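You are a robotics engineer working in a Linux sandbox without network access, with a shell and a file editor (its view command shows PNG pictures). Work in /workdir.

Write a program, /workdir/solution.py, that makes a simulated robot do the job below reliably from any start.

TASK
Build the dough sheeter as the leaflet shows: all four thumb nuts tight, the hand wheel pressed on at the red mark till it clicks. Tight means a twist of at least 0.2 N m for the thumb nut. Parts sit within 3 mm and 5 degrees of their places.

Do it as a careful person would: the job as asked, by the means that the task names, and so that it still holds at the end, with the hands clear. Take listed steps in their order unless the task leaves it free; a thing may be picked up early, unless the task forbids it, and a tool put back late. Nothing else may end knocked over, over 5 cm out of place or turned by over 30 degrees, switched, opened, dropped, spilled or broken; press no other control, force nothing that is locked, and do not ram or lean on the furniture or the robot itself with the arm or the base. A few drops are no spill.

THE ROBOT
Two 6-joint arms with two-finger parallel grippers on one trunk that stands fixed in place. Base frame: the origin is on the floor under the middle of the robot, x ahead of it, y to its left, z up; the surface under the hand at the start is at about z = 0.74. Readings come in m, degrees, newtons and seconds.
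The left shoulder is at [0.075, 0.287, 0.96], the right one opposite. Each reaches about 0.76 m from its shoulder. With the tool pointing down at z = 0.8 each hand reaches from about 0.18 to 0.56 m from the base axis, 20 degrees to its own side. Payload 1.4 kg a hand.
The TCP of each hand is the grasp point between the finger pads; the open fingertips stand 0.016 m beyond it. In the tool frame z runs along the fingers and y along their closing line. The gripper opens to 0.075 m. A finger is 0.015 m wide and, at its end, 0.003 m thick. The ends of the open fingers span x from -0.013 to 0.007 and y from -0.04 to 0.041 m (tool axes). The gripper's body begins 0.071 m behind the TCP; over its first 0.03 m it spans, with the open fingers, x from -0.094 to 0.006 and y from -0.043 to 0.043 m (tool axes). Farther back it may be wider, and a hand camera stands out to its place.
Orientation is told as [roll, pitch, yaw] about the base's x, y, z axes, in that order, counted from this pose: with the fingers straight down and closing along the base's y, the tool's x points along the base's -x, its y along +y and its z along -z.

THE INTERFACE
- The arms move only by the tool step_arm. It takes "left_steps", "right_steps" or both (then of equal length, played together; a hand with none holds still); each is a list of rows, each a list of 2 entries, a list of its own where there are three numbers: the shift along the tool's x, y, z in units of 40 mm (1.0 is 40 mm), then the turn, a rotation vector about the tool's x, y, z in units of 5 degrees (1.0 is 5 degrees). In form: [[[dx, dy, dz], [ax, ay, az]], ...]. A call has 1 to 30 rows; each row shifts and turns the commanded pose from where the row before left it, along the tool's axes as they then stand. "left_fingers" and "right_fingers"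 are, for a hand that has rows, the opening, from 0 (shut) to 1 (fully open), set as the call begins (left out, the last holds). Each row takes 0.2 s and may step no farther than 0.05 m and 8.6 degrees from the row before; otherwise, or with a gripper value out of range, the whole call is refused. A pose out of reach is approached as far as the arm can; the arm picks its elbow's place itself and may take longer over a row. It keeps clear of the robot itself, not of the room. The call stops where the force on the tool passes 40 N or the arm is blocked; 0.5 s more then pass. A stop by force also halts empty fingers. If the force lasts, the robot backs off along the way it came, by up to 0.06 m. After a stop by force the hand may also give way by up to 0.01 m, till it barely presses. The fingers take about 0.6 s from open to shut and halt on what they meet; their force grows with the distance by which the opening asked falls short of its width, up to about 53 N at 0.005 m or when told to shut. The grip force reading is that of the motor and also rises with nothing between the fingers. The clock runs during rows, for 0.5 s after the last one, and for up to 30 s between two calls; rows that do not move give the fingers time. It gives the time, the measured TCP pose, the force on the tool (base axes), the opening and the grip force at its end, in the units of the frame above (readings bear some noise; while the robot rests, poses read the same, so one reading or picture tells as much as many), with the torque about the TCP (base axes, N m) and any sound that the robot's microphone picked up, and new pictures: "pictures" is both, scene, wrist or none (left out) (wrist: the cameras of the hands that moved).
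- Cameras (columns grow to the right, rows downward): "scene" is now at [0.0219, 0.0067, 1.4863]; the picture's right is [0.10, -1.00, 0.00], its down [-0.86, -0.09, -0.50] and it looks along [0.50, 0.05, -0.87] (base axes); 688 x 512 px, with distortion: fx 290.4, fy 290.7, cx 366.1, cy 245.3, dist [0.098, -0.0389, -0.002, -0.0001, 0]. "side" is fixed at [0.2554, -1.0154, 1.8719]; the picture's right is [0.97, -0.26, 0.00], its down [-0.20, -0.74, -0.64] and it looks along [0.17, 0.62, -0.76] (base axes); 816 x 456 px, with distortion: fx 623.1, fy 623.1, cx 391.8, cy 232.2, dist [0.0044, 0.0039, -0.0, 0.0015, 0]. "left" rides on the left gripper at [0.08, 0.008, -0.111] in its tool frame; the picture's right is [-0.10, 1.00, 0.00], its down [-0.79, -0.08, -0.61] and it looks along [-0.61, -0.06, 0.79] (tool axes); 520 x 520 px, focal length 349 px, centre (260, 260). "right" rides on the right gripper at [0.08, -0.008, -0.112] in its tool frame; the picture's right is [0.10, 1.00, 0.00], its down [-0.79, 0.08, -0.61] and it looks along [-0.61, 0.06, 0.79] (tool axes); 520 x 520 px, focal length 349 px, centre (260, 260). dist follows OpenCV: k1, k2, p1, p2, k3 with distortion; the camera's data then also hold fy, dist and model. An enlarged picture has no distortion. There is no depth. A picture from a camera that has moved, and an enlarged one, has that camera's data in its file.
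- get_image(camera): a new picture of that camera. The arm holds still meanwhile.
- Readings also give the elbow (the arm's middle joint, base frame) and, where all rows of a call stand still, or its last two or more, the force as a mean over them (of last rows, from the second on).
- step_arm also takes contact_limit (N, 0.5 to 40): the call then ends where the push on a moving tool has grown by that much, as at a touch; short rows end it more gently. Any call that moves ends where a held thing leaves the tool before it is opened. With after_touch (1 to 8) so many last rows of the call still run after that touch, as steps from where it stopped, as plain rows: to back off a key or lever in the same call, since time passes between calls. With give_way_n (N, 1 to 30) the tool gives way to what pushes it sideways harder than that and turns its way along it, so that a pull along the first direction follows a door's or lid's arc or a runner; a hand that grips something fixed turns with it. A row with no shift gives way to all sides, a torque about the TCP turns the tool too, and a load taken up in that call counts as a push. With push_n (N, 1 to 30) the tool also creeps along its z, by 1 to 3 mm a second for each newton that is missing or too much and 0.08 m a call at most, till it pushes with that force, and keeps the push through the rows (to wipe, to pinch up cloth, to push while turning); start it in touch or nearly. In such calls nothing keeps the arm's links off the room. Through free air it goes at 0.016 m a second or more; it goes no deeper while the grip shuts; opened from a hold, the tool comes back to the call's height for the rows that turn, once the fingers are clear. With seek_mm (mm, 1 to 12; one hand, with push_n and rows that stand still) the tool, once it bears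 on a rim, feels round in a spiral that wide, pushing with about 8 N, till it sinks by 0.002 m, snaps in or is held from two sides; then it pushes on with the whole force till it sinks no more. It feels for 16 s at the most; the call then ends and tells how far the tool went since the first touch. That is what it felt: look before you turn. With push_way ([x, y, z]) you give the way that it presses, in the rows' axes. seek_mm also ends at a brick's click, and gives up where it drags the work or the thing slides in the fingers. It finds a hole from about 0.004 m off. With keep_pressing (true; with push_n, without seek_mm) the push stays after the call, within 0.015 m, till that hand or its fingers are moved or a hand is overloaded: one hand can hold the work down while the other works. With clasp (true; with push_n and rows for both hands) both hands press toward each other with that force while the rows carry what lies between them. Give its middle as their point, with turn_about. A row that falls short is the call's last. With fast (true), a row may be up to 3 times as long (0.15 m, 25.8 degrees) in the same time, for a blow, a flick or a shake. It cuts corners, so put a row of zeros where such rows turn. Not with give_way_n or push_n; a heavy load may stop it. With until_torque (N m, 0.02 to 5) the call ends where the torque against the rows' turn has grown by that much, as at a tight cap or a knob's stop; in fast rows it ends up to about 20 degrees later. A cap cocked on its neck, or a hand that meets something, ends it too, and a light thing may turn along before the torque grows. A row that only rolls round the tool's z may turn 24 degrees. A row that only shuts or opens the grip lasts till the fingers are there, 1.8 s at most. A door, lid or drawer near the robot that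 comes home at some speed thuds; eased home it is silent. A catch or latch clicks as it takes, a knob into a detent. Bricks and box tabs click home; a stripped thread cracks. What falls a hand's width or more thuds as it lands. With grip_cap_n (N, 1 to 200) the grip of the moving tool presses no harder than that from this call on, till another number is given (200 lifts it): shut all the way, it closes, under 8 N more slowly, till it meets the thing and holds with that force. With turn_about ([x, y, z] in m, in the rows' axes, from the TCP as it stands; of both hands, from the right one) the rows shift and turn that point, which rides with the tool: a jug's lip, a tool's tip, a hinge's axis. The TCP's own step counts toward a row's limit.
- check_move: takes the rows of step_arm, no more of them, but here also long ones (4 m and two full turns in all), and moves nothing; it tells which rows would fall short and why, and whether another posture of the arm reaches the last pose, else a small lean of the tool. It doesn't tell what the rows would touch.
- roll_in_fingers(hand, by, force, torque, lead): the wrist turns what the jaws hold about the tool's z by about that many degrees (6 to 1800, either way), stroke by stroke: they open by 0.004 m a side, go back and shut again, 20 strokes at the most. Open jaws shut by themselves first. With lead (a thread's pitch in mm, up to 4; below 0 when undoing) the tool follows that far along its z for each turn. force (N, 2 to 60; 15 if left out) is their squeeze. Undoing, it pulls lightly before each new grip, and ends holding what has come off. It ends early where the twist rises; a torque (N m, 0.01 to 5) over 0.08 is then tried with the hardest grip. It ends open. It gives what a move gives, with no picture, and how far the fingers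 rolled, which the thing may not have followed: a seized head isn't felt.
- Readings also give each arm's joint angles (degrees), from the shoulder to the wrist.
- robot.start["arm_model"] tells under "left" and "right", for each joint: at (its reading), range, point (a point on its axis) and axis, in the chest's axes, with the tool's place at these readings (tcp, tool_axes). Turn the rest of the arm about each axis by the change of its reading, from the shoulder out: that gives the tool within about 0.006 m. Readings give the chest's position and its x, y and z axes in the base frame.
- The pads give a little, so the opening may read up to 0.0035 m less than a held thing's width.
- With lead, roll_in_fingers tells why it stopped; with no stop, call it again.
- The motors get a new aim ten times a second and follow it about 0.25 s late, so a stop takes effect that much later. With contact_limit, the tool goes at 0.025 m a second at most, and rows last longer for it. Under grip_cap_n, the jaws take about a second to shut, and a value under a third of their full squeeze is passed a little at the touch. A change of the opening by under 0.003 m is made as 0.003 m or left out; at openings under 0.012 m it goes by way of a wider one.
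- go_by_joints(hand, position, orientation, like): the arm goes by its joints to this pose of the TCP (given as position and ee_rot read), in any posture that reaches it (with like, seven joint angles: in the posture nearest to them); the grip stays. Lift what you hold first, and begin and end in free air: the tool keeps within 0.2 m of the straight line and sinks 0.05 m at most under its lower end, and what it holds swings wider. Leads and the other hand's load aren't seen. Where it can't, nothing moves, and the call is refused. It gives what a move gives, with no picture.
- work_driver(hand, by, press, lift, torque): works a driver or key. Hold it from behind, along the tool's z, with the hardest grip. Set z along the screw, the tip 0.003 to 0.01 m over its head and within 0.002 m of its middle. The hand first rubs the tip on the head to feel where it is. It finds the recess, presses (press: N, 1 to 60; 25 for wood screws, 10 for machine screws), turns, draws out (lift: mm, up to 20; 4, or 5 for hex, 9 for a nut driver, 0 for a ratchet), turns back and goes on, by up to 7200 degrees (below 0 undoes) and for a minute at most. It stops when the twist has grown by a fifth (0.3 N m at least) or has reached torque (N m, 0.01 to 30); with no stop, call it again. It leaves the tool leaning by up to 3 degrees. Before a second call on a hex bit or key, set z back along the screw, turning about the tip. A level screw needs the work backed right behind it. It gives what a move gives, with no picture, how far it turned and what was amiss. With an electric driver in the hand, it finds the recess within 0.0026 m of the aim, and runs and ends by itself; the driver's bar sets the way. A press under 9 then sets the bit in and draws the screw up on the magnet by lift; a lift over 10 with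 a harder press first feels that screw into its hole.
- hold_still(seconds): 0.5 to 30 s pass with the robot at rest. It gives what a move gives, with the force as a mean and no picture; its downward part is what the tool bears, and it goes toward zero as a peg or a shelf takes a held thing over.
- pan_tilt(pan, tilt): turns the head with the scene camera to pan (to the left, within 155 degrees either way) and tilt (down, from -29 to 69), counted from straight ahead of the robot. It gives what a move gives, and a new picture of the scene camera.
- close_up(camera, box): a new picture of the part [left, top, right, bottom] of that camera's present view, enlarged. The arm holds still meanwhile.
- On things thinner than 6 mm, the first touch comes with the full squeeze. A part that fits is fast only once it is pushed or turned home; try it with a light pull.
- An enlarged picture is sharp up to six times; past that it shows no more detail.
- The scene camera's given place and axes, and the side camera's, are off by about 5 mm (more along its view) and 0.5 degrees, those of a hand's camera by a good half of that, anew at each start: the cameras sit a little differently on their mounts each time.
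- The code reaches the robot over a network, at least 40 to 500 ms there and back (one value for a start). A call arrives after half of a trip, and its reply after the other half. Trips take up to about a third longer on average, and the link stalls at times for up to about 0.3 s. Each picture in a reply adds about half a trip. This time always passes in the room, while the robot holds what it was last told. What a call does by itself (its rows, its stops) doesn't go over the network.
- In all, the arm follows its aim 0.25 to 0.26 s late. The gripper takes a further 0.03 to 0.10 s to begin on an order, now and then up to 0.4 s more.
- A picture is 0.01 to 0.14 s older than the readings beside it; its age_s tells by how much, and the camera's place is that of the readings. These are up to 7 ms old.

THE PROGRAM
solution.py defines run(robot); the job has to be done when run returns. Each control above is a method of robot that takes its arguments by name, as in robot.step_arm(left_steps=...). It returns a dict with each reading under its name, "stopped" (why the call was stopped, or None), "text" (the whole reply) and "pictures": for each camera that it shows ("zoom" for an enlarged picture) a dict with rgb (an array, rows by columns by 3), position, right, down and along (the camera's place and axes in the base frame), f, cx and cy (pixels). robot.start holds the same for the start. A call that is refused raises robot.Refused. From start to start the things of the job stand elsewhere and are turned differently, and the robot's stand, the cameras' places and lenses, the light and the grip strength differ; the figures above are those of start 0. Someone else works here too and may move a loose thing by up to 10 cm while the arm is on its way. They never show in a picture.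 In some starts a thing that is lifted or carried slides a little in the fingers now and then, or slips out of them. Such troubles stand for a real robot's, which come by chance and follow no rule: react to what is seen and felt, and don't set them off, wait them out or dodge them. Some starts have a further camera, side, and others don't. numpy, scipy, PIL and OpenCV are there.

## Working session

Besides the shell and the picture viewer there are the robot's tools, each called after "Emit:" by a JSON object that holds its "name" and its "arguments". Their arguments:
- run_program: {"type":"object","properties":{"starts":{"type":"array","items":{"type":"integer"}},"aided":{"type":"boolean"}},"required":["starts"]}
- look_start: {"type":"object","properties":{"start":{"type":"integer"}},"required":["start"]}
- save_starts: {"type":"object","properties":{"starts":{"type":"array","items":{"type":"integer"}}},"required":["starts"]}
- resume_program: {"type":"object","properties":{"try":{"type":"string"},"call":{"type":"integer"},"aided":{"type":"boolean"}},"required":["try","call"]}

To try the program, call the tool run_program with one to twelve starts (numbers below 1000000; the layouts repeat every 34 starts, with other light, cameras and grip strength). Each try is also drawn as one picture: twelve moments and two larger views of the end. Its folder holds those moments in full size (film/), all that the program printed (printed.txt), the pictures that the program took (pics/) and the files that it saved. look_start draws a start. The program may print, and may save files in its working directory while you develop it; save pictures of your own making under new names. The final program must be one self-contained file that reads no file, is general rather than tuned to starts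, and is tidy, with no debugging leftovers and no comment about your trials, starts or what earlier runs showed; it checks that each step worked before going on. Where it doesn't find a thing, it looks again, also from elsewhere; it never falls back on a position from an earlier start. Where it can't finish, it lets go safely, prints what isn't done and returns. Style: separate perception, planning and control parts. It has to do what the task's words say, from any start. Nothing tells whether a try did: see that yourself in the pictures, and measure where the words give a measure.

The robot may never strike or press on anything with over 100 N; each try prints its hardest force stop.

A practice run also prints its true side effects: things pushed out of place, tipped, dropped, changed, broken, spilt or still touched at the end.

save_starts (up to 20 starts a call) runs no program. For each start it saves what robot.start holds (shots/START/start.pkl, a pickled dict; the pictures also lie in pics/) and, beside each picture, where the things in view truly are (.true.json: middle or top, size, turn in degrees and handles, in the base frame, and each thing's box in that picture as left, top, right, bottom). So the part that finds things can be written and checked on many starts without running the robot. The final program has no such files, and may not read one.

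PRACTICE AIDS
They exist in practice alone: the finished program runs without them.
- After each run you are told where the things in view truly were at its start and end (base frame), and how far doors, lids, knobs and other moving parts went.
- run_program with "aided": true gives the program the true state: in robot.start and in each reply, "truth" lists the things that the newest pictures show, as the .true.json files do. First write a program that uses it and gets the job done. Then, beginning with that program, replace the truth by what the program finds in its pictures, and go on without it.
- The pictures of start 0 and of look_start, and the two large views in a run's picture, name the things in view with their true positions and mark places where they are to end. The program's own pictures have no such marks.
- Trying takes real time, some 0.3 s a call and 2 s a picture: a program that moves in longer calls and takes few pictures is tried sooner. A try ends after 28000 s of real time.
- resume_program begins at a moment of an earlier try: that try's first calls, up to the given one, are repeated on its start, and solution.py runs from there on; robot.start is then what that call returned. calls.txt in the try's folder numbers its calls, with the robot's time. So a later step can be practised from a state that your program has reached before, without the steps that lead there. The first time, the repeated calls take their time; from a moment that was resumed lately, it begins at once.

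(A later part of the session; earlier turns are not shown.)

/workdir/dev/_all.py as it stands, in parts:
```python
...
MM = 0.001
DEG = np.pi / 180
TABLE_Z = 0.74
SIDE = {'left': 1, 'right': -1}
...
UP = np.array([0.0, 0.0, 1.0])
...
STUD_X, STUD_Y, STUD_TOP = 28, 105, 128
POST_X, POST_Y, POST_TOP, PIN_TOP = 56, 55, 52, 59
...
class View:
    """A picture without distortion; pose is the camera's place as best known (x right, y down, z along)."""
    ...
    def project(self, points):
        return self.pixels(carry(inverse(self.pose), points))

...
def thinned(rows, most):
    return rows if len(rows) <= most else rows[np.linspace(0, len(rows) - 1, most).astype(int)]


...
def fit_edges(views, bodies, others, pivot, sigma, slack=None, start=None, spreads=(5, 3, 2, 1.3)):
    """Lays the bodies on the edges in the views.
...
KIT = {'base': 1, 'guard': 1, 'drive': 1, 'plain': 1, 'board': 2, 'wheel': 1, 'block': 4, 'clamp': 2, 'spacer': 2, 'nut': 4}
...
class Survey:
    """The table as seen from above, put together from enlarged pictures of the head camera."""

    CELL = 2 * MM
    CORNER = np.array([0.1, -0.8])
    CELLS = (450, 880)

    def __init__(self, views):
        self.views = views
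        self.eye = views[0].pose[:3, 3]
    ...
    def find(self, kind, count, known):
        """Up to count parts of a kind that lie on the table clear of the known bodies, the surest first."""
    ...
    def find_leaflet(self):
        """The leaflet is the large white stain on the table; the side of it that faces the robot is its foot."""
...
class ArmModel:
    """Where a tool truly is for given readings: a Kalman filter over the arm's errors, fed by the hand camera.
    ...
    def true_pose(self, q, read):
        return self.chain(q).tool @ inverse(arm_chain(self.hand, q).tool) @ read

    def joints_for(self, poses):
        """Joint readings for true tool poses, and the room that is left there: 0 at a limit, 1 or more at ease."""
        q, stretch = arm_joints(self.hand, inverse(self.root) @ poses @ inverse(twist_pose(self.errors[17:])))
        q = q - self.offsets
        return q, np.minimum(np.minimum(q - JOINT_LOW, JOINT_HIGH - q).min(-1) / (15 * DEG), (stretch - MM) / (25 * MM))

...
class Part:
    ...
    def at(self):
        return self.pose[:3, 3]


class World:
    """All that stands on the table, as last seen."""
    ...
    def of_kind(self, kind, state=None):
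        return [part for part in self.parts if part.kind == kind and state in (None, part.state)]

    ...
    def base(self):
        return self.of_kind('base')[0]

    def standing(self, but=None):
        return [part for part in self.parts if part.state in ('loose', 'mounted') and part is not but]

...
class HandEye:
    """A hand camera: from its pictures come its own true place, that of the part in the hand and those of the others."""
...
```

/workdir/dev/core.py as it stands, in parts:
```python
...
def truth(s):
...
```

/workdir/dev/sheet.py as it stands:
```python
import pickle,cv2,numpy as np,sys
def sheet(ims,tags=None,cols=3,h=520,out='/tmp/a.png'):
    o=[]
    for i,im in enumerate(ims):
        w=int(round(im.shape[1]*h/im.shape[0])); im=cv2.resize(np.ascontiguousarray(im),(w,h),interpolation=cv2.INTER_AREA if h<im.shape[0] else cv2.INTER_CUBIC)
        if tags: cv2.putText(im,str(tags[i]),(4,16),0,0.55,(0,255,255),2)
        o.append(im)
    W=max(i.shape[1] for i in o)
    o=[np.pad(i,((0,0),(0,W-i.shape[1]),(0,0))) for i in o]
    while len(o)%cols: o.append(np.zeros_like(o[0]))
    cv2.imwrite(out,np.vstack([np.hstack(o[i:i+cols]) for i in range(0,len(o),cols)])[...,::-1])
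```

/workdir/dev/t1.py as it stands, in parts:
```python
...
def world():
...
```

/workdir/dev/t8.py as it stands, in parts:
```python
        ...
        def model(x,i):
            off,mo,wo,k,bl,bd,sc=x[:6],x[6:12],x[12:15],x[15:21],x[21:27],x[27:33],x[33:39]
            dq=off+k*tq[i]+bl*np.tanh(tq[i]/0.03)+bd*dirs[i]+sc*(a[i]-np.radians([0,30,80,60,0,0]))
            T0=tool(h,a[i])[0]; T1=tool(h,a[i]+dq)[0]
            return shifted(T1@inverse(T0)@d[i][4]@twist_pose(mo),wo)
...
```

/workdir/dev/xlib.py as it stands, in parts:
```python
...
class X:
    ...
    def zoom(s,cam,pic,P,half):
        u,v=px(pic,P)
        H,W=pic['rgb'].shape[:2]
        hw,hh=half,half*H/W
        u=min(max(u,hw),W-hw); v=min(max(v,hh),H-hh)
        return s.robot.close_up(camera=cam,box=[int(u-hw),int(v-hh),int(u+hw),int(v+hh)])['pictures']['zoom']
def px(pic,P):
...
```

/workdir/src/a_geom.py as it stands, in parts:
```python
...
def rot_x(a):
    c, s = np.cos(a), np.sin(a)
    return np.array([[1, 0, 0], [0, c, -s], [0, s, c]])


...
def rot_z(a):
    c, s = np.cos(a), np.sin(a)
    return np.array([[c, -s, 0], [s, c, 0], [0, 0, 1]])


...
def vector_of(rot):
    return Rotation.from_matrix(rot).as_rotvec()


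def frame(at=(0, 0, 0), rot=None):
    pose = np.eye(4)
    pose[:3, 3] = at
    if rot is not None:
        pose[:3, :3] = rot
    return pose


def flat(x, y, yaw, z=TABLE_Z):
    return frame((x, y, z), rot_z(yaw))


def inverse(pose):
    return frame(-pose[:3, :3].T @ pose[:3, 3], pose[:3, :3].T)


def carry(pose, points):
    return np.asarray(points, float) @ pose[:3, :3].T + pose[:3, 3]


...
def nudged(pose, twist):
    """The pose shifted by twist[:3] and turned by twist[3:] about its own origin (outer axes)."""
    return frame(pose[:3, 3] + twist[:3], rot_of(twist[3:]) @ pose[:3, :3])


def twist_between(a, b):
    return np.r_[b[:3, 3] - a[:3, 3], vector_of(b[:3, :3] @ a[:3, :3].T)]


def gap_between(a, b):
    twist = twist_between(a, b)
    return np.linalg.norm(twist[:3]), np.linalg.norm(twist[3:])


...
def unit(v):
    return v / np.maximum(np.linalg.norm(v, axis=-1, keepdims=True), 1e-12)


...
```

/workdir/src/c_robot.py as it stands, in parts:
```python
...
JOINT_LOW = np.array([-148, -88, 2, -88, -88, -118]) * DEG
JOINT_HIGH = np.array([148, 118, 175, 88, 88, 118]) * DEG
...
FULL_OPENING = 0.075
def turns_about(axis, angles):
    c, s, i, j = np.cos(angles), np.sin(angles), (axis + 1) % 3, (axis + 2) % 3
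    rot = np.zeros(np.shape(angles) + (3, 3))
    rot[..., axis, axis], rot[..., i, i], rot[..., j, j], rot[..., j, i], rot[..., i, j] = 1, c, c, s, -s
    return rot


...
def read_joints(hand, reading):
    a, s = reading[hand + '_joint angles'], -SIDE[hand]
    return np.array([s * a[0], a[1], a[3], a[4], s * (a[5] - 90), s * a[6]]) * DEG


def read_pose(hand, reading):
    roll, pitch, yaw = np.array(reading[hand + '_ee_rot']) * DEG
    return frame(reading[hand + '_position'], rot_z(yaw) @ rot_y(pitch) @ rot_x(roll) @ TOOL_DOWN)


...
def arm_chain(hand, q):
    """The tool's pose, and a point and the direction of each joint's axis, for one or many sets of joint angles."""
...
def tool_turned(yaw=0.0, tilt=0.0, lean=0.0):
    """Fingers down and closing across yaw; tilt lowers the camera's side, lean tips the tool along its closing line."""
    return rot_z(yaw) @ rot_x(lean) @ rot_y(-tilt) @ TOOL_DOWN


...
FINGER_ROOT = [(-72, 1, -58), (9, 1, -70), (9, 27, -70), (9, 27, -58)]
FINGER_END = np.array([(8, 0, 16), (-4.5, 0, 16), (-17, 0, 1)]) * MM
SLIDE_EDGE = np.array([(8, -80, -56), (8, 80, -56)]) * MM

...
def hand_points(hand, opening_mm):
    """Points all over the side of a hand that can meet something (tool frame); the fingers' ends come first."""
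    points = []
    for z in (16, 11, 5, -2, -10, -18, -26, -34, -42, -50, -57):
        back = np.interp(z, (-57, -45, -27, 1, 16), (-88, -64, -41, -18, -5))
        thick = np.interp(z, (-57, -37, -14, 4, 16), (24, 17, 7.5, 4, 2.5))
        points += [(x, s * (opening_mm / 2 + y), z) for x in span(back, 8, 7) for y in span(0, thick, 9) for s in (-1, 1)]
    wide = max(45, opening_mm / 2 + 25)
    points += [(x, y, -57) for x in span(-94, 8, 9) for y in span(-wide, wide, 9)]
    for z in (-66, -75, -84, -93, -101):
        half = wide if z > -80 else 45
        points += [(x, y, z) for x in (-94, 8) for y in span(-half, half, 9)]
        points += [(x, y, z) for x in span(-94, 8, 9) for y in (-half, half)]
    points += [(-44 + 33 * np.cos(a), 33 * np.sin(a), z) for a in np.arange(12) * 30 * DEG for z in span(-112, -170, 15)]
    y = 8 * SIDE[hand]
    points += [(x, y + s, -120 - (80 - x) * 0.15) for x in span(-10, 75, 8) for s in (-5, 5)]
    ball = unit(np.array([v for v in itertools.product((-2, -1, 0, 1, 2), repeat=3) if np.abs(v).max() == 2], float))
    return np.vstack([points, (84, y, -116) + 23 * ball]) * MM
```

```bash
cd /workdir/src; cat > g_plan.py <<'E'


# ======================================================================================
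# Planning: free space, grasps, and the way of a part to its seat
# ======================================================================================

class Terrain:
    """Height maps of what stands on the table, one for each of several margins."""

    CELL = 2 * MM
    CORNER, CELLS = np.array([-0.1, -0.9]), np.array([560, 930])
    MARGINS = np.array([0, 2, 4, 6, 10, 16]) * MM
    MARGIN_COSTS = np.array([4, 1.6, 0.7, 0.3, 0.1, 0])

    def __init__(self, parts):
        top = np.zeros(self.CELLS.prod(), np.float32)
        for part in parts:
            points = carry(part.pose, part.shape.skin)
            np.maximum.at(top, self.cells(points), points[:, 2].astype(np.float32))
        top, maps = top.reshape(self.CELLS), []
        for k in range(int(round(self.MARGINS[-1] / self.CELL)) + 1):
            if np.isclose(self.MARGINS, k * self.CELL).any():
                maps.append(top.ravel() + np.float32(k * self.CELL))
            top = cv2.dilate(top, cv2.getStructuringElement(cv2.MORPH_CROSS if k % 2 else cv2.MORPH_RECT, (3, 3)))
        self.maps = np.array(maps)

    def cells(self, points):
        cell = np.clip(((points[..., :2] - self.CORNER) / self.CELL).astype(np.int32), 0, self.CELLS - 1)
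        return cell[..., 0] * self.CELLS[1] + cell[..., 1]

    def lifts(self, points):
        """How far each set of points has to rise to keep each of the margins."""
        cells, heights = self.cells(points), points[..., 2].astype(np.float32)
        return np.stack([(top[cells] - heights).max(-1) for top in self.maps], -1)

    def hand_lifts(self, model, q, opening, load=None):
        """The same for an arm at sets of joint angles; only its fingers and its load may come near the table."""
        chain, hand = model.chain(q), hand_points(model.hand, int(round(opening / MM)))
        local = hand if load is None else np.vstack([hand, load])
        points = local @ chain.tool[:, :3, :3].transpose(0, 2, 1) + chain.tool[:, None, :3, 3]
        elbow, knuckle, centre = (chain.pivots[:, k] for k in (2, 3, 4))
        links = np.stack([centre, knuckle, (2 * knuckle + elbow) / 3, (knuckle + 2 * elbow) / 3], 1)
        links = (links[:, :, None] + 0.045 * BALL).reshape(len(q), -1, 3)
        lowest = np.minimum(points[:, :len(hand)][:, hand[:, 2] < -0.04, 2].min(1), links[..., 2].min(1))
        return np.maximum(self.lifts(np.concatenate([points, links], 1)), TABLE_Z + 2 * MM + self.MARGINS - lowest[:, None])


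def sparse_skin(shape):
    """A few hundred points spread over a shape."""
    return shape.skin[np.unique(np.rint(shape.skin / (7 * MM)), axis=0, return_index=True)[1]]


def joint_path(waypoints, step):
    pieces = [np.linspace(a, b, max(1, int(np.ceil(np.abs(b - a).max() / step))), endpoint=False)
              for a, b in zip(waypoints, waypoints[1:])]
    return np.vstack(pieces + [waypoints[-1]])


def plan_route(model, terrain, start, end, opening, load=None):
    """Joint waypoints from start to end; the arm swings up about its shoulder as far as it takes to stay clear."""
    def raised(q, angle):
        return np.clip(q + angle * DEG * np.array([0, -1, 0, 1, 0, 0]), JOINT_LOW + 3 * DEG, JOINT_HIGH - 3 * DEG) if angle else q

    def margins(q):
        level = (terrain.hand_lifts(model, q, opening, load) <= 0).sum(1)
        return np.r_[-MM, Terrain.MARGINS][level]

    ends = np.array([start, end])
    at_ends, places = margins(ends), model.chain(ends).tool[:, :3, 3]
    best = np.inf, None
    for a, b in sorted(itertools.product((0, 3, 6, 10, 15, 22, 32), repeat=2), key=lambda pair: sum(pair) + max(pair)):
        waypoints = [start, raised(start, a), raised(end, b), end]
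        q = joint_path(waypoints, 1.5 * DEG)
        tool = model.chain(q).tool
        away = np.linalg.norm(tool[:, None, :3, 3] - places, axis=2)
        wanted = np.minimum((at_ends + np.maximum(away - 0.015, 0) * 0.15).min(1), 10 * MM)
        short = (wanted - 1.9 * MM - margins(q)).max()
        if load is not None:
            heights = (load @ tool[:, 2, :3].T + tool[:, 2, 3]).min(0) - TABLE_Z
            short = max(short, (np.minimum(min(heights[0], heights[-1]) - MM, 12 * MM) - heights).max())
        if short <= 0:
            return waypoints
        best = min(best, (short, waypoints), key=lambda result: result[0])
    return best[1]


# A grasp: the tool's pose in the part's frame, the width between the pads, a cost, and whether it is firm enough to mount by.
Grasp = collections.namedtuple('Grasp', 'pose width cost firm')
PAD = np.array([(x, 0, z) for z in range(-20, 17) for x in range(int(np.interp(z, (-20, 1, 16), (-34, -17, -4))), 9)]) * MM


def pinch(x, y, low, high, yaw, tilt):
    """The tool's pose with its lowest point at height low, and the middle of the pads' part below high over x, y (mm)."""
    rot = tool_turned(yaw * DEG, tilt * DEG)
    pad = PAD @ rot.T
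    lowest = pad[:, 2].min()
    middle = pad[pad[:, 2] - lowest <= (high - low) * MM].mean(0)
    return frame((x * MM - middle[0], y * MM - middle[1], low * MM - lowest), rot)


@functools.lru_cache(None)
def grasps_of(kind):
    found = []

    def add(places, low, high, width, yaws=(0, 180), tilts=(-20, -10, 0, 10, 18, 25, 31, 36, 41), firm=True, lean=0):
        for (x, y, cost), yaw, tilt in itertools.product(places, yaws, tilts):
            pose = frame(rot=rot_x(lean * DEG)) @ pinch(x, y, low, high, yaw, tilt)
            found.append(Grasp(pose, width * MM, cost + 0.4 * (tilt / 30) ** 2 + 0.6 * (lean / 30) ** 2, firm))

    if kind == 'block':
        add([(-16, 0, 0), (16, 0, 0), (-27, 0, 0.8), (27, 0, 0.8)], 20, 36, 24)
    elif kind in ('spacer', 'clamp'):
        add([(0, 0, 0), (-13, 0, 0.6), (13, 0, 0.6)], *((1.3, 8) if kind == 'spacer' else (3.5, 16)), 24)
    elif kind == 'board':
        add([(0, 0, 0), (-12, 0, 0.4), (12, 0, 0.4)], 1.3, 8, 58)
        for end in (-81, 81):
            add([(end, 0, 1), (end, -14, 1.5), (end, 14, 1.5)], 9.3, 18, 7.8, (-90, 90), firm=False)
    elif kind == 'guard':
        add([(0, 0, 0), (-15, 0, 0.6), (15, 0, 0.6)], 8, 27, 15.8)
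    elif kind in ('plain', 'drive'):
        for lean in (-20, -10, 0, 10, 20):
            add([(0, 0, 0), (-12, 0, 0.6), (12, 0, 0.6)], -9, 5, 40, tilts=(-15, 0, 12, 22, 30), lean=lean)
    elif kind == 'nut':
        add([(0, 0, 0)], 3, 14, 26.4, (0,))
    elif kind == 'wheel':
        add([(0, 0, 0)], 12.5, 25, 27, range(0, 360, 15), (-30, -20, -10, 0, 10, 20, 30, 38))
    return found


def spins(axis, angles):
    return [frame(rot=turns_about(axis, a * DEG)) for a in angles]


# A seat: the poses on the base that a part may end in, the way (base axes) to where it waits before it goes in,
# and how far above the seat it may be let go, to slide down the studs.
Seat = collections.namedtuple('Seat', 'name kind poses entry drop')


def seat(name, kind, at, yaw, alike, entry, drop=0):
    pose = frame(np.array(at) * MM, rot_z(yaw * DEG))
    return Seat(name, kind, np.array([pose @ other for other in alike]), np.array(entry) * MM, drop * MM)


def leaflet_steps():
    """The seats in the leaflet's order; the red mark lies on the base's -y side."""
    either = spins(2, (0, 180))
    rolled = spins(0, range(-40, 41, 10))

    def on_studs(name, kind, height, drop):
        return [seat(f'{name} {where}', kind, (0, side * STUD_Y, height), 0, either, (0, 0, STUD_TOP + 9 - height), drop)
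                for side, where in ((1, 'away from the red mark'), (-1, 'at the red mark'))]

    upright = [frame(rot=rot_x(90 * DEG)) @ spin for spin in spins(2, range(-90, 270, 15))]
    return [*on_studs('lower bearing block', 'block', 10, 40),
            seat('plain roller', 'plain', (0, 0, 38), -90, [a @ b for a in either for b in rolled], (0, 0, 108)),
            *[seat(f'{where} dough board', 'board', (side * POST_X, 0, POST_TOP), 90, either, (0, 0, 24), 1)
              for side, where in ((1, 'far'), (-1, 'near'))],
            *on_studs('gap spacer', 'spacer', 46, 32), *on_studs('upper bearing block', 'block', 54, 8),
            seat('drive roller', 'drive', (0, 0, 82), -90, rolled, (0, 0, 64)),
            *on_studs('clamp bar', 'clamp', 90, 14),
            seat('roller guard', 'guard', (0, 0, 106), 90, either, (0, 0, 32)),
            *[seat(f'thumb nut {k + 1}', 'nut', (a * STUD_X, b * STUD_Y, 110), 0, spins(2, range(0, 360, 15)), (0, 0, 28))
              for k, (a, b) in enumerate(((1, 1), (-1, -1), (1, -1), (-1, 1)))],
            seat('hand wheel', 'wheel', (0, -130, 82), 0, upright, (0, -32, 0))]


# One leg of a part's way: a hand takes it by a grasp and brings it to goal, its seat or else a spot on the table.
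Leg = collections.namedtuple('Leg', 'cost hand grasp lying goal drop final')
LIFT = 35 * MM
ROOM = 0.12
FINGER_GAP, RELEASE_GAP = 14 * MM, 7 * MM


class Planner:
    """Chooses hands and grasps for bringing one part to its seat, straight or by way of a free spot on the table."""

    def __init__(self, world, models, part):
        self.world, self.models, self.part = world, models, part
        self.terrain = Terrain(world.standing(but=part))
        self.grasps = grasps_of(part.kind)
        self.poses = np.array([grasp.pose for grasp in self.grasps])
        self.widths = np.array([grasp.width for grasp in self.grasps])
        self.costs = np.array([grasp.cost for grasp in self.grasps])

    def reach_costs(self, hand, poses, *shifts):
        room = np.minimum.reduce([self.models[hand].joints_for(poses + frame(shift) - np.eye(4))[1] for shift in ((0, 0, 0),) + shifts])
        return np.where(room > ROOM, 2 * np.maximum(1 - room, 0) ** 3, np.inf)

    def crowd_costs(self, hand, poses, openings, drop=0.0):
        """What it costs to have the hand so near to other things, and how far above the poses it had best stop."""
        costs, drops = np.full(len(poses), np.inf), np.zeros(len(poses))
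        q = self.models[hand].joints_for(poses)[0]
        openings = np.minimum(openings, FULL_OPENING)
        for opening in np.unique(openings):
            for rows in np.array_split(np.flatnonzero(openings == opening), len(poses) // 200 + 1):
                if len(rows):
                    lifts = np.maximum(self.terrain.hand_lifts(self.models[hand], q[rows], opening), 0)
                    each = np.where(lifts <= drop, Terrain.MARGIN_COSTS + lifts / 0.02, np.inf)
                    costs[rows], drops[rows] = each.min(1), lifts[np.arange(len(rows)), each.argmin(1)]
        return costs, drops

    def picks(self, hand):
        """For each grasp, the cost of taking the part where it lies, and the part's pose that this goes by."""
        alike = self.part.pose @ np.array(spins(2, range(0, 360, 15) if self.part.kind == 'nut' else [0]))
        poses = alike[:, None] @ self.poses
        costs = self.reach_costs(hand, poses, LIFT * UP)
        k, g = np.nonzero(np.isfinite(costs))
        costs[k, g] += self.crowd_costs(hand, poses[k, g], self.widths[g] + FINGER_GAP)[0]
        return costs.min(0) + self.costs, alike[costs.argmin(0)]

    def mounts(self, hand, seat):
        """For each grasp, the cost of mounting the part by it, the pose that it gets, and the height to let it go at."""
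        goals = self.world.base.pose @ seat.poses
        poses = goals[:, None] @ self.poses
        costs, drops = self.reach_costs(hand, poses, self.world.base.pose[:3, :3] @ seat.entry), np.zeros(poses.shape[:2])
        costs[:, [not grasp.firm for grasp in self.grasps]] = np.inf
        k, g = np.nonzero(np.isfinite(costs))
        crowd, drops[k, g] = self.crowd_costs(hand, poses[k, g], self.widths[g] + RELEASE_GAP, seat.drop)
        costs[k, g] += crowd
        best = costs.argmin(0)
        return costs.min(0), goals[best], drops[best, np.arange(len(best))]

    def free_spots(self):
        """Poses on the table at which the part would lie well clear of other things and of the table's edge."""
        places = [(x, y) for x in np.arange(0.2, 0.66, 0.02) for y in np.arange(-0.5, 0.72, 0.02)
                  if cv2.pointPolygonTest(self.world.outline, (x, y), True) > 0.025 + np.abs(self.part.shape.high[:2]).min()]
        spots = np.array([flat(x, y, yaw) for x, y in places for yaw in np.arange(0, 360, 22.5) * DEG])
        skin = sparse_skin(self.part.shape)
        skin = skin[skin[:, 2] < skin[:, 2].min() + 4 * MM]
        points = skin @ spots[:, :3, :3].transpose(0, 2, 1) + spots[:, None, :3, 3]
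        clear = (self.terrain.maps[-2][self.terrain.cells(points)] < TABLE_Z).all(1)
        edge = np.array([cv2.pointPolygonTest(self.world.outline, tuple(map(float, spot[:2, 3] + way * spot[:2, 0])), True)
                         for spot in spots[clear] for way in (self.part.shape.low[0], self.part.shape.high[0])])
        return spots[clear][edge.reshape(-1, 2).min(1) > 0.015]

    def spot_costs(self, spots, usable, count=10):
        """Rough costs of each spot with the best few grasps of each hand, as (hand, grasp number, costs over the spots)."""
        return [(hand, g, self.reach_costs(hand, spots @ self.poses[g], LIFT * UP) + costs[g])
                for hand, costs in usable.items() for g in np.argsort(costs)[:count] if np.isfinite(costs[g])]

    def refine(self, spots, options):
        """The best of the options at each spot, now with regard to the things around it."""
        costs = np.array([option[2] for option in options])
        for row, (hand, g, _) in zip(costs, options):
            rows = np.flatnonzero(np.isfinite(row))
            row[rows] += self.crowd_costs(hand, spots[rows] @ self.poses[g], np.full(len(rows), self.widths[g] + FINGER_GAP))[0]
        return costs.min(0), costs.argmin(0)

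    def by_way_of_table(self, picks, mounts):
        spots = self.free_spots()
        first = self.spot_costs(spots, {hand: pick[0] for hand, pick in picks.items()})
        second = self.spot_costs(spots, {hand: mount[0] + self.costs for hand, mount in mounts.items()})
        if not first or not second:
            return None
        rough = np.min([o[2] for o in first], 0) + np.min([o[2] for o in second], 0)
        way = 1.5 * np.linalg.norm(spots[:, :2, 3] - self.part.at[:2], axis=1)
        tight = np.array([(top[self.terrain.cells(spots[:, :3, 3])] > TABLE_Z) for top in self.terrain.maps]).mean(0)
        order = np.argsort(rough + way + tight)[:np.isfinite(rough).sum()]
        rows = np.r_[order[:40], thinned(order[40:], 80)].astype(int)
        if not len(rows):
            return None
        (there, choice), (onward, _) = (self.refine(spots[rows], [(h, g, c[rows]) for h, g, c in side]) for side in (first, second))
        best = np.argmin(there + onward + way[rows])
        hand, g, _ = first[choice[best]]
        return Leg(there[best] + onward[best] + way[rows][best] + 2, hand, self.grasps[g], picks[hand][1][g], spots[rows[best]], 0, False)

    def next_leg(self, seat):
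        """The first leg of the best way to the seat, or None where no hand can take the part."""
        picks = {hand: self.picks(hand) for hand in SIDE}
        mounts = {hand: self.mounts(hand, seat) for hand in SIDE}
        legs = []
        for hand in SIDE:
            (take, lying), (put, goals, drops) = picks[hand], mounts[hand]
            g = np.argmin(take + put)
            legs.append(Leg(take[g] + put[g], hand, self.grasps[g], lying[g], goals[g], drops[g], True))
        least = min((mount[0] + self.costs).min() for mount in mounts.values()) + min(pick[0].min() for pick in picks.values())
        if min(leg.cost for leg in legs) > least + 2.5 and self.part.kind not in ('plain', 'drive'):
            legs.append(self.by_way_of_table(picks, mounts))
        return min((leg for leg in legs if leg and np.isfinite(leg.cost)), key=lambda leg: leg.cost, default=None)
E
python - <<'E'
s=open('/workdir/src/c_robot.py').read()
s=s.replace("""    ball = unit(np.array([v for v in itertools.product((-2, -1, 0, 1, 2), repeat=3) if np.abs(v).max() == 2], float))
    return np.vstack([points, (84, y, -116) + 23 * ball]) * MM""","""    return np.vstack([points, (84, y, -116) + 23 * BALL]) * MM""")
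s=s.replace("SLIDE_EDGE =","BALL = unit(np.array([v for v in itertools.product((-3, -1, 1, 3), repeat=3) if np.abs(v).max() == 3], float))\nSLIDE_EDGE =")
s=s.replace("FINGER_END = np.array([(8, 0, 16), (-4.5, 0, 16), (-17, 0, 1)]) * MM\n","")
open('/workdir/src/c_robot.py','w').write(s)
E
cat > h_control.py <<'E'


# ======================================================================================
# Control: moving an arm to true poses
# ======================================================================================

class Setback(Exception):
    """A step did not go as planned."""


class Link:
    """The robot's controls, with its latest readings."""

    def __init__(self, robot):
        self.robot, self.reading = robot, robot.start

    def call(self, control, **arguments):
        try:
            reply = getattr(self.robot, control)(**arguments)
        except self.robot.Refused as refusal:
            raise Setback(f'{control} was refused: {refusal}')
        if 'left_position' in reply:
            self.reading = reply
        return reply


def rows_through(poses):
    steps = [inverse(a) @ b for a, b in zip(poses, poses[1:])]
    return [[(step[:3, 3] / 0.04).tolist(), (vector_of(step[:3, :3]) / (5 * DEG)).tolist()] for step in steps]


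STILL = [[0.0, 0.0, 0.0], [0.0, 0.0, 0.0]]


class Arm:
    def __init__(self, link, hand):
        self.link, self.hand = link, hand
        self.model = ArmModel(hand)
        self.eye = HandEye(hand, self.model, link.reading)
        self.part, self.grip = None, None

    def reads(self, name):
        return self.link.reading[f'{self.hand}_{name}']

    @property
    def joints(self):
        return read_joints(self.hand, self.link.reading)

    @property
    def pose(self):
        return self.model.true_pose(self.joints, read_pose(self.hand, self.link.reading))

    @property
    def opening(self):
        return self.reads('gripper_width')

    def step(self, rows, opening=None, **options):
        """Plays the rows; tells why they were stopped, if they were."""
        if opening is not None:
            options[self.hand + '_fingers'] = float(np.clip(opening / FULL_OPENING, 0, 1))
        for k in range(0, len(rows), 30):
            before = self.joints
            stopped = self.link.call('step_arm', **{self.hand + '_steps': rows[k:k + 30]}, **options)['stopped']
            self.model.travel(self.joints - before)
            if stopped:
                return stopped
        return None

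    def follow(self, q, pace, **options):
        """Goes along finely spaced joint angles, starting and stopping gently; pace is the share of the top speed."""
        poses = arm_chain(self.hand, q).tool
        lengths = np.r_[0, np.cumsum([max(shift / 0.04, turn / (7 * DEG), 1e-6) for shift, turn in map(gap_between, poses, poses[1:])])]
        count = int(np.ceil(lengths[-1] / pace))
        if count > 1:
            count += 2
        speeds = np.minimum(np.minimum(np.arange(count), np.arange(count)[::-1]) + 1, 3)
        marks = np.cumsum(speeds) / speeds.sum() * lengths[-1]
        q = np.column_stack([np.interp(marks, lengths, column) for column in q.T])
        return self.step(rows_through([read_pose(self.hand, self.link.reading), *arm_chain(self.hand, q).tool]), **options)

    def swing(self, waypoints, pace=0.9, **options):
        return self.follow(joint_path(waypoints, 2 * DEG), pace, **options)

    def glide(self, pose, pace=0.3, **options):
        """Takes the tool straight to a true pose."""
        start = self.pose
        twist = twist_between(start, pose)
        q, room = self.model.joints_for(np.array([nudged(start, k * twist) for k in np.linspace(0, 1, 9)]))
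        if room[-1] < -0.1:
            raise Setback('a pose is out of reach')
        return self.follow(q, pace, **options)

    def settle(self, pose, within=0.5 * MM, tries=4):
        """Glides to a pose and works off what the soft joints leave over."""
        for _ in range(tries):
            shift, turn = gap_between(self.pose, pose)
            if shift < within and turn < within / 0.1:
                return True
            if self.glide(pose):
                raise Setback('the hand met something')
        return False

    def set_opening(self, opening, **options):
        return self.step([STILL], opening, **options)
E
cat > i_job.py <<'E'


# ======================================================================================
# The job
# ======================================================================================

HEAD_VIEWS = ((8, 56), (-4, 50), (20, 60))
SURVEY_SPOTS = list(itertools.product((0.35, 0.62), (0.58, 0.28, -0.04, -0.36)))


def parking_joints(hand):
    return np.array([87 * SIDE[hand], -7, 106, 80, 0, 0]) * DEG


class Workshop:
    """The arms and what is known of the table, with the moves that all steps have in common."""

    def __init__(self, robot):
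        self.link = Link(robot)
        self.arms = {hand: Arm(self.link, hand) for hand in SIDE}
        self.models = {hand: arm.model for hand, arm in self.arms.items()}
        self.world = World(None)

    def travel(self, arm, joints, opening=None):
        load = carry(arm.grip, sparse_skin(arm.part.shape)) if arm.part else None
        widest = max(arm.opening, opening or 0)
        route = plan_route(arm.model, Terrain(self.world.standing()), arm.joints, joints, widest, load)
        stopped = arm.swing(route, 0.6 if arm.part else 0.9, opening=opening)
        if stopped:
            raise Setback(stopped)

    def park(self, arm):
        joints = parking_joints(arm.hand)
        if np.abs(arm.joints - joints).max() > 10 * DEG:
            self.travel(arm, joints)

    def survey_views(self, pan, tilt):
        for arm in self.arms.values():
            self.park(arm)
        whole = View(self.link.call('pan_tilt', pan=pan, tilt=tilt)['pictures']['scene'])
        half = 0.3 * whole.f * whole.size / whole.size[0]
        views = []
        for x, y in SURVEY_SPOTS:
            middle = np.clip(whole.project((x, y, TABLE_Z)), half, whole.size - half)
            box = [int(v) for v in np.r_[middle - half, middle + half]]
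            views.append(View(self.link.call('close_up', camera='scene', box=box)['pictures']['zoom']))
        return views

    def first_survey(self):
        views = self.survey_views(*HEAD_VIEWS[0])
        survey = Survey(views)
        self.world.outline = survey.outline
        leaflet = survey.find_leaflet()
        if leaflet is not None:
            self.world.add('leaflet', leaflet)
        for kind, count in KIT.items():
            for pose in survey.find(kind, count, [part.body for part in self.world.parts]):
                self.world.add(kind, pose)
        parts = self.world.parts
        slack = [(0.01, 0.01, 0.01, 0.03, 0.03, 0.03) if part.kind == 'leaflet' else (0.01, 0.01, 0, 0, 0, 0.05) for part in parts]
        fit = fit_edges(views, [part.body for part in parts], (), views[0].pose, [0.005] * 3 + [0.009] * 3, slack, spreads=(3, 2, 1.3))
        for part, pose in zip(parts, fit.poses):
            part.pose = pose
        for view in views:
            view.pose = inverse(fit.motion) @ view.pose
        return survey
E
cat > ../solution.py <<'E'
import sys
sys.path.insert(0,'/workdir/dev')
from core import *
def run(robot):
    w=Workshop(robot)
    for a in w.arms.values():
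        q=a.joints.copy(); q[1]-=12*DEG; q[3]=min(q[3]+12*DEG,85*DEG)
        print(a.pose[:3,3].round(2),a.swing([a.joints,q,parking_joints(a.hand)]),end=' ')
    S=w.first_survey()
    pickle.dump((w.world.outline,[(p.kind,p.pose) for p in w.world.parts]),open('world.pkl','wb'))
    print({k:len(w.world.of_kind(k)) for k in list(KIT)+['leaflet'] if len(w.world.of_kind(k))!=KIT.get(k,1)})
E
cd ../dev; python - <<'E'
from core import *
for s in range(20):
    r=pickle.load(open(f'/workdir/shots/{s}/start.pkl','rb')); print(s,r['left_position'],r['right_position'],[p[:2,3].round(2) for k,p in truth(s) if k=='base'])
E
```

```text
0 [0.258, 0.0911, 1.0232] [0.3016, -0.1454, 1.0232] [array([0.45, 0.02])]
1 [0.3002, 0.1467, 1.0229] [0.398, -0.2997, 0.8846] [array([0.45, 0.12])]
2 [0.3053, 0.2517, 1.023] [0.4006, -0.3008, 0.8841] [array([0.45, 0.22])]
3 [0.2967, 0.1527, 1.0234] [0.3029, -0.1427, 1.0231] [array([0.48, 0.07])]
4 [0.2892, 0.1667, 1.0231] [0.3993, -0.2996, 0.8842] [array([0.45, 0.17])]
5 [0.299, 0.1475, 1.0238] [0.4, -0.3001, 0.8844] [array([0.51, 0.19])]
6 [0.2885, 0.1686, 1.023] [0.4005, -0.2999, 0.8841] [array([0.4 , 0.18])]
7 [0.2791, 0.1832, 1.0232] [0.28, -0.4336, 1.0215] [array([0.41, 0.13])]
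8 [0.2575, 0.091, 1.0231] [0.2836, -0.1771, 1.0229] [array([0.44, 0.04])]
9 [0.2486, 0.1144, 1.0232] [0.2619, -0.4637, 1.0228] [array([0.46, 0.08])]
10 [0.3213, 0.2286, 1.0232] [0.3997, -0.2997, 0.8844] [array([0.55, 0.16])]
11 [0.2945, 0.1574, 1.0241] [0.3998, -0.2998, 0.8845] [array([0.4 , 0.17])]
12 [0.2989, 0.148, 1.0244] [0.3993, -0.2995, 0.8846] [array([0.44, 0.11])]
13 [0.3016, 0.142, 1.0234] [0.2795, -0.4329, 1.0187] [array([0.45, 0.17])]
14 [0.2917, 0.2652, 1.0229] [0.399, -0.2993, 0.8843] [array([0.49, 0.21])]
15 [0.2635, 0.0698, 1.0233] [0.2757, -0.1869, 1.0233] [array([0.45, 0.07])]
16 [0.2821, 0.1782, 1.0231] [0.3996, -0.2996, 0.8844] [array([0.49, 0.19])]
17 [0.2971, 0.1532, 1.0231] [0.2674, -0.4499, 1.0212] [array([0.51, 0.12])]
18 [0.2678, 0.4496, 1.0227] [0.2509, -0.4701, 1.0216] [array([0.55, 0.07])]
19 [0.3206, 0.2318, 1.0231] [0.2868, -0.4239, 1.0216] [array([0.4 , 0.16])]
```

```bash
cd /workdir/dev; cat > p1.py <<'E'
from core import *
W=pickle.load(open('/tmp/worlds.pkl','rb'))
def world(s):
    w=World(np.array([(0.2,-0.6),(0.2,0.75),(0.95,0.75),(0.95,-0.6)],np.float32))
    f=sorted(glob.glob(f'/workdir/runs/*_start{s}/world.pkl'))
    if f: w.outline,L=pickle.load(open(f[-1],'rb'))
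    else: L=W[s] if s in W else truth(s)
    for k,p in L:
        if k!='cradle': w.add(k,p)
    return w
if __name__=='__main__':
  for s in map(int,sys.argv[1:]):
    w=world(s); M={h:ArmModel(h) for h in SIDE}; out=[]; t0=time.time()
    for st in leaflet_steps():
        c=w.of_kind(st.kind,'loose')
        if not c: continue
        legs=[(Planner(w,M,p).next_leg(st),p) for p in c]
        leg,p=min(legs,key=lambda l:l[0].cost if l[0] else 99); o=st.kind[:3]+':'
        for k in range(3):
            if leg is None:
                P=Planner(w,M,p); o+='NONE(%.2f,%.2f,%s%s)'%(*p.at[:2],'' if any(np.isfinite(P.picks(h)[0]).any() for h in SIDE) else 'P','' if any(np.isfinite(P.mounts(h,st)[0]).any() for h in SIDE) else 'M'); p.pose=w.base.pose@st.poses[0]; break
            p.pose=leg.goal; o+=leg.hand[0].upper()+('' if leg.grasp.firm else '*')
            if leg.final: o+='%.1f'%leg.cost+('v%d'%(leg.drop*1e3) if leg.drop else ''); break
            leg=Planner(w,M,p).next_leg(st)
        p.state='mounted'; out.append(o)
    print(s,w.base.at[:2].round(2),' '.join(out),'%.0fs'%(time.time()-t0))
E
export OMP_NUM_THREADS=1 OPENBLAS_NUM_THREADS=1; (python p1.py 0 1 2 3 4 5 6 7 8 9 > /tmp/o1 2>&1 &  python p1.py 10 11 12 13 14 15 16 17 18 19 > /tmp/o2 2>&1; wait); cat /tmp/o1 /tmp/o2
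```

```text
0 [0.45 0.02] blo:L2.3v28 blo:R1.6v23 pla:L0.3 boa:L*L1.0v0 boa:R*R0.8v0 spa:L2.3v19 spa:R3.6v20 blo:R1.0v2 blo:R0.3v3 dri:L0.2 cla:R2.1v12 cla:R1.4v12 gua:L0.2 nut:L1.6 nut:R1.6 4s
1 [0.45 0.12] blo:L1.6v23 blo:R2.0v30 pla:L0.3 boa:L*L1.0v0 boa:R*R1.0v0 spa:RL1.1v16 spa:R1.3v16 blo:L0.7 blo:R0.6v3 dri:L0.1 cla:RL1.3v12 cla:R1.5v12 gua:L0.3 nut:L1.6 nut:L1.6 7s
2 [0.45 0.22] blo:L1.6v23 blo:L1.6v23 pla:L0.7 boa:L1.2v0 boa:L*L0.7 spa:L1.1v16 spa:NONE(0.73,-0.04,P) blo:RL0.3 blo:R1.0 dri:L0.1 cla:L1.7v11 cla:L2.2v12 gua:L0.4 nut:L1.6 nut:L1.6 nut:L1.6 nut:L1.6 whe:R0.7 7s
3 [0.48 0.07] blo:RL1.6v23 blo:R1.8v23 pla:L0.7 boa:R*L1.4v0 boa:L*L0.7v0 spa:L1.3v16 spa:R1.3v16 blo:RL0.3 blo:R1.2 dri:L0.2 cla:RL1.4v12 cla:R1.5v12 gua:L0.4 nut:L1.6 nut:R1.6 9s
4 [0.45 0.17] blo:L1.6v23 blo:L1.7v23 pla:L0.3 boa:L*L0.7v0 boa:L*L0.7v0 spa:L2.8v17 spa:R2.0v19 blo:L1.0v2 blo:R0.6 dri:L0.1 cla:RL1.3v12 cla:R2.7v12 gua:NONE(0.53,0.60,P) nut:L1.6 nut:L1.6 6s
5 [0.51 0.19] blo:L1.6v23 blo:L2.2v23 pla:L0.7 boa:L*L1.3v0 boa:R*L0.7v0 spa:L2.9v20 spa:NONE(0.76,-0.13,P) blo:RL0.3 blo:R1.1 dri:L0.2 cla:L1.8v12 cla:L2.1v12 gua:L0.5 nut:L1.6 nut:L1.7 5s
6 [0.4  0.18] blo:L1.6v23 blo:L1.7v23 pla:L0.7 boa:L0.7v0 boa:L1.3v0 spa:L1.3v16 spa:R1.7v19 blo:RL0.3 blo:R0.6 dri:L0.1 cla:RL1.4v12 cla:NONE(0.61,-0.20,P) gua:L0.5 nut:L1.6 nut:L1.6 5s
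7 [0.41 0.14] blo:L1.6v23 blo:L1.6v23 pla:L0.3 boa:L1.0v0 boa:R2.0 spa:RL1.1v16 spa:NONE(0.64,-0.04,P) blo:L2.4v1 blo:R0.4 dri:L0.1 cla:L1.5v12 cla:R1.4v12 gua:L0.1 nut:L1.6 nut:R1.6 nut:L1.6 nut:L1.6 whe:R0.5 4s
8 [0.44 0.04] blo:R3.3v14 blo:R1.6v23 pla:L0.7 boa:R*R1.1v0 boa:L*L0.7v0 spa:R3.1v15 spa:R1.3v16 blo:R2.4 blo:R0.3 dri:L0.2 cla:R3.0v12 cla:R1.4v12 gua:L0.1 nut:L1.6 nut:R1.6 4s
9 [0.46 0.08] blo:L2.3v27 blo:R1.6v23 pla:L0.7 boa:L2.7v0 boa:R*L0.8 spa:L1.1v16 spa:R1.3v16 blo:RL0.3 blo:R0.5v3 dri:L0.2 cla:RL1.3v12 cla:NONE(0.61,-0.24,P) gua:L0.1 nut:L1.6 nut:L1.7 6s
10 [0.55 0.16] blo:L2.4v27 blo:R2.6v14 pla:L0.3 boa:NONE(0.69,0.22,M) boa:NONE(0.69,0.01,P) spa:L1.3v16 spa:R2.9v20 blo:RL0.6 blo:R1.3v2 dri:L0.3 cla:L1.9v12 cla:R2.5v13 gua:L0.6 nut:L1.8 nut:L1.9 6s
11 [0.4  0.17] blo:L1.6v23 blo:L1.6v23 pla:L0.3 boa:L0.8v0 boa:L1.4v0 spa:L1.6v19 spa:R1.3v16 blo:L0.7 blo:R0.5v1 dri:L0.1 cla:RL1.3v12 cla:R1.5v12 gua:L0.1 nut:L1.6 nut:L1.6 4s
12 [0.44 0.12] blo:L1.6v23 blo:L1.6v23 pla:L0.7 boa:L*L0.8 boa:L*L0.8v0 spa:L1.3v16 spa:R1.3v16 blo:L1.0 blo:R0.4 dri:L0.1 cla:RL1.3v12 cla:R1.5v12 gua:L0.5 nut:L1.6 nut:L1.6 nut:L1.7 nut:L1.6 whe:R0.5 9s
13 [0.45 0.17] blo:L1.7v26 blo:R2.1v27 pla:L0.3 boa:L*L0.7v0 boa:R*L0.7v0 spa:L2.6v16 spa:NONE(0.57,-0.13,P) blo:RL0.3 blo:R0.6 dri:L0.1 cla:L2.1v12 cla:R1.7v12 gua:L0.1 nut:L1.6 nut:L1.6 6s
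14 [0.49 0.21] blo:L1.6v23 blo:L2.1v23 pla:L0.7 boa:L*L0.8v0 boa:R*L0.7 spa:L1.2v16 spa:L1.3v16 blo:L1.0 blo:R1.2 dri:L0.2 cla:L1.9v12 cla:R2.4v13 gua:L1.7 nut:L1.6 nut:L1.6 nut:L1.6 nut:L1.6 whe:NONE(0.77,-0.11,P) 5s
15 [0.45 0.07] blo:L2.1v27 blo:R1.6v23 pla:L0.3 boa:L2.8v0 boa:R*R0.9v0 spa:RL1.1v16 spa:R1.2v16 blo:RL0.3v3 blo:R0.4v3 dri:L0.2 cla:RL1.4v12 cla:R1.4v12 gua:L0.1 nut:L1.6 nut:R1.6 8s
16 [0.49 0.19] blo:L1.6v23 blo:L2.1v29 pla:L0.7 boa:L*L0.7v0 boa:R*L0.7v0 spa:L1.2v16 spa:R2.1v19 blo:RL0.3 blo:R1.0 dri:L0.2 cla:RL1.4v12 cla:NONE(0.57,-0.14,P) gua:L0.2 nut:L1.6 nut:L1.7 8s
17 [0.51 0.12] blo:RL1.6v23 blo:R2.1v23 pla:L0.3 boa:R*L1.6v0 boa:L*L0.7v0 spa:L1.3v16 spa:R1.7v18 blo:RL0.3 blo:NONE(0.76,-0.19,P) dri:L0.2 cla:L1.4v12 cla:R1.8v12 gua:L0.2 nut:L1.6 nut:L1.7 8s
18 [0.55 0.07] blo:L2.1v23 blo:R2.1v27 pla:L0.7 boa:NONE(0.70,0.14,M) boa:NONE(0.71,-0.06,P) spa:RL1.3v16 spa:R2.0v18 blo:L0.6 blo:R0.7 dri:L0.5 cla:RL1.5v12 cla:NONE(0.64,-0.35,P) gua:L0.9 nut:L1.9 nut:L2.0 5s
19 [0.4  0.16] blo:L1.6v23 blo:L1.6v23 pla:L0.3 boa:L0.9v0 boa:L1.4v0 spa:L1.2v16 spa:R1.3v16 blo:RL0.3 blo:R0.5 dri:L0.1 cla:L1.6v12 cla:R1.4v12 gua:L0.2 nut:L1.6 nut:L1.6 5s
```

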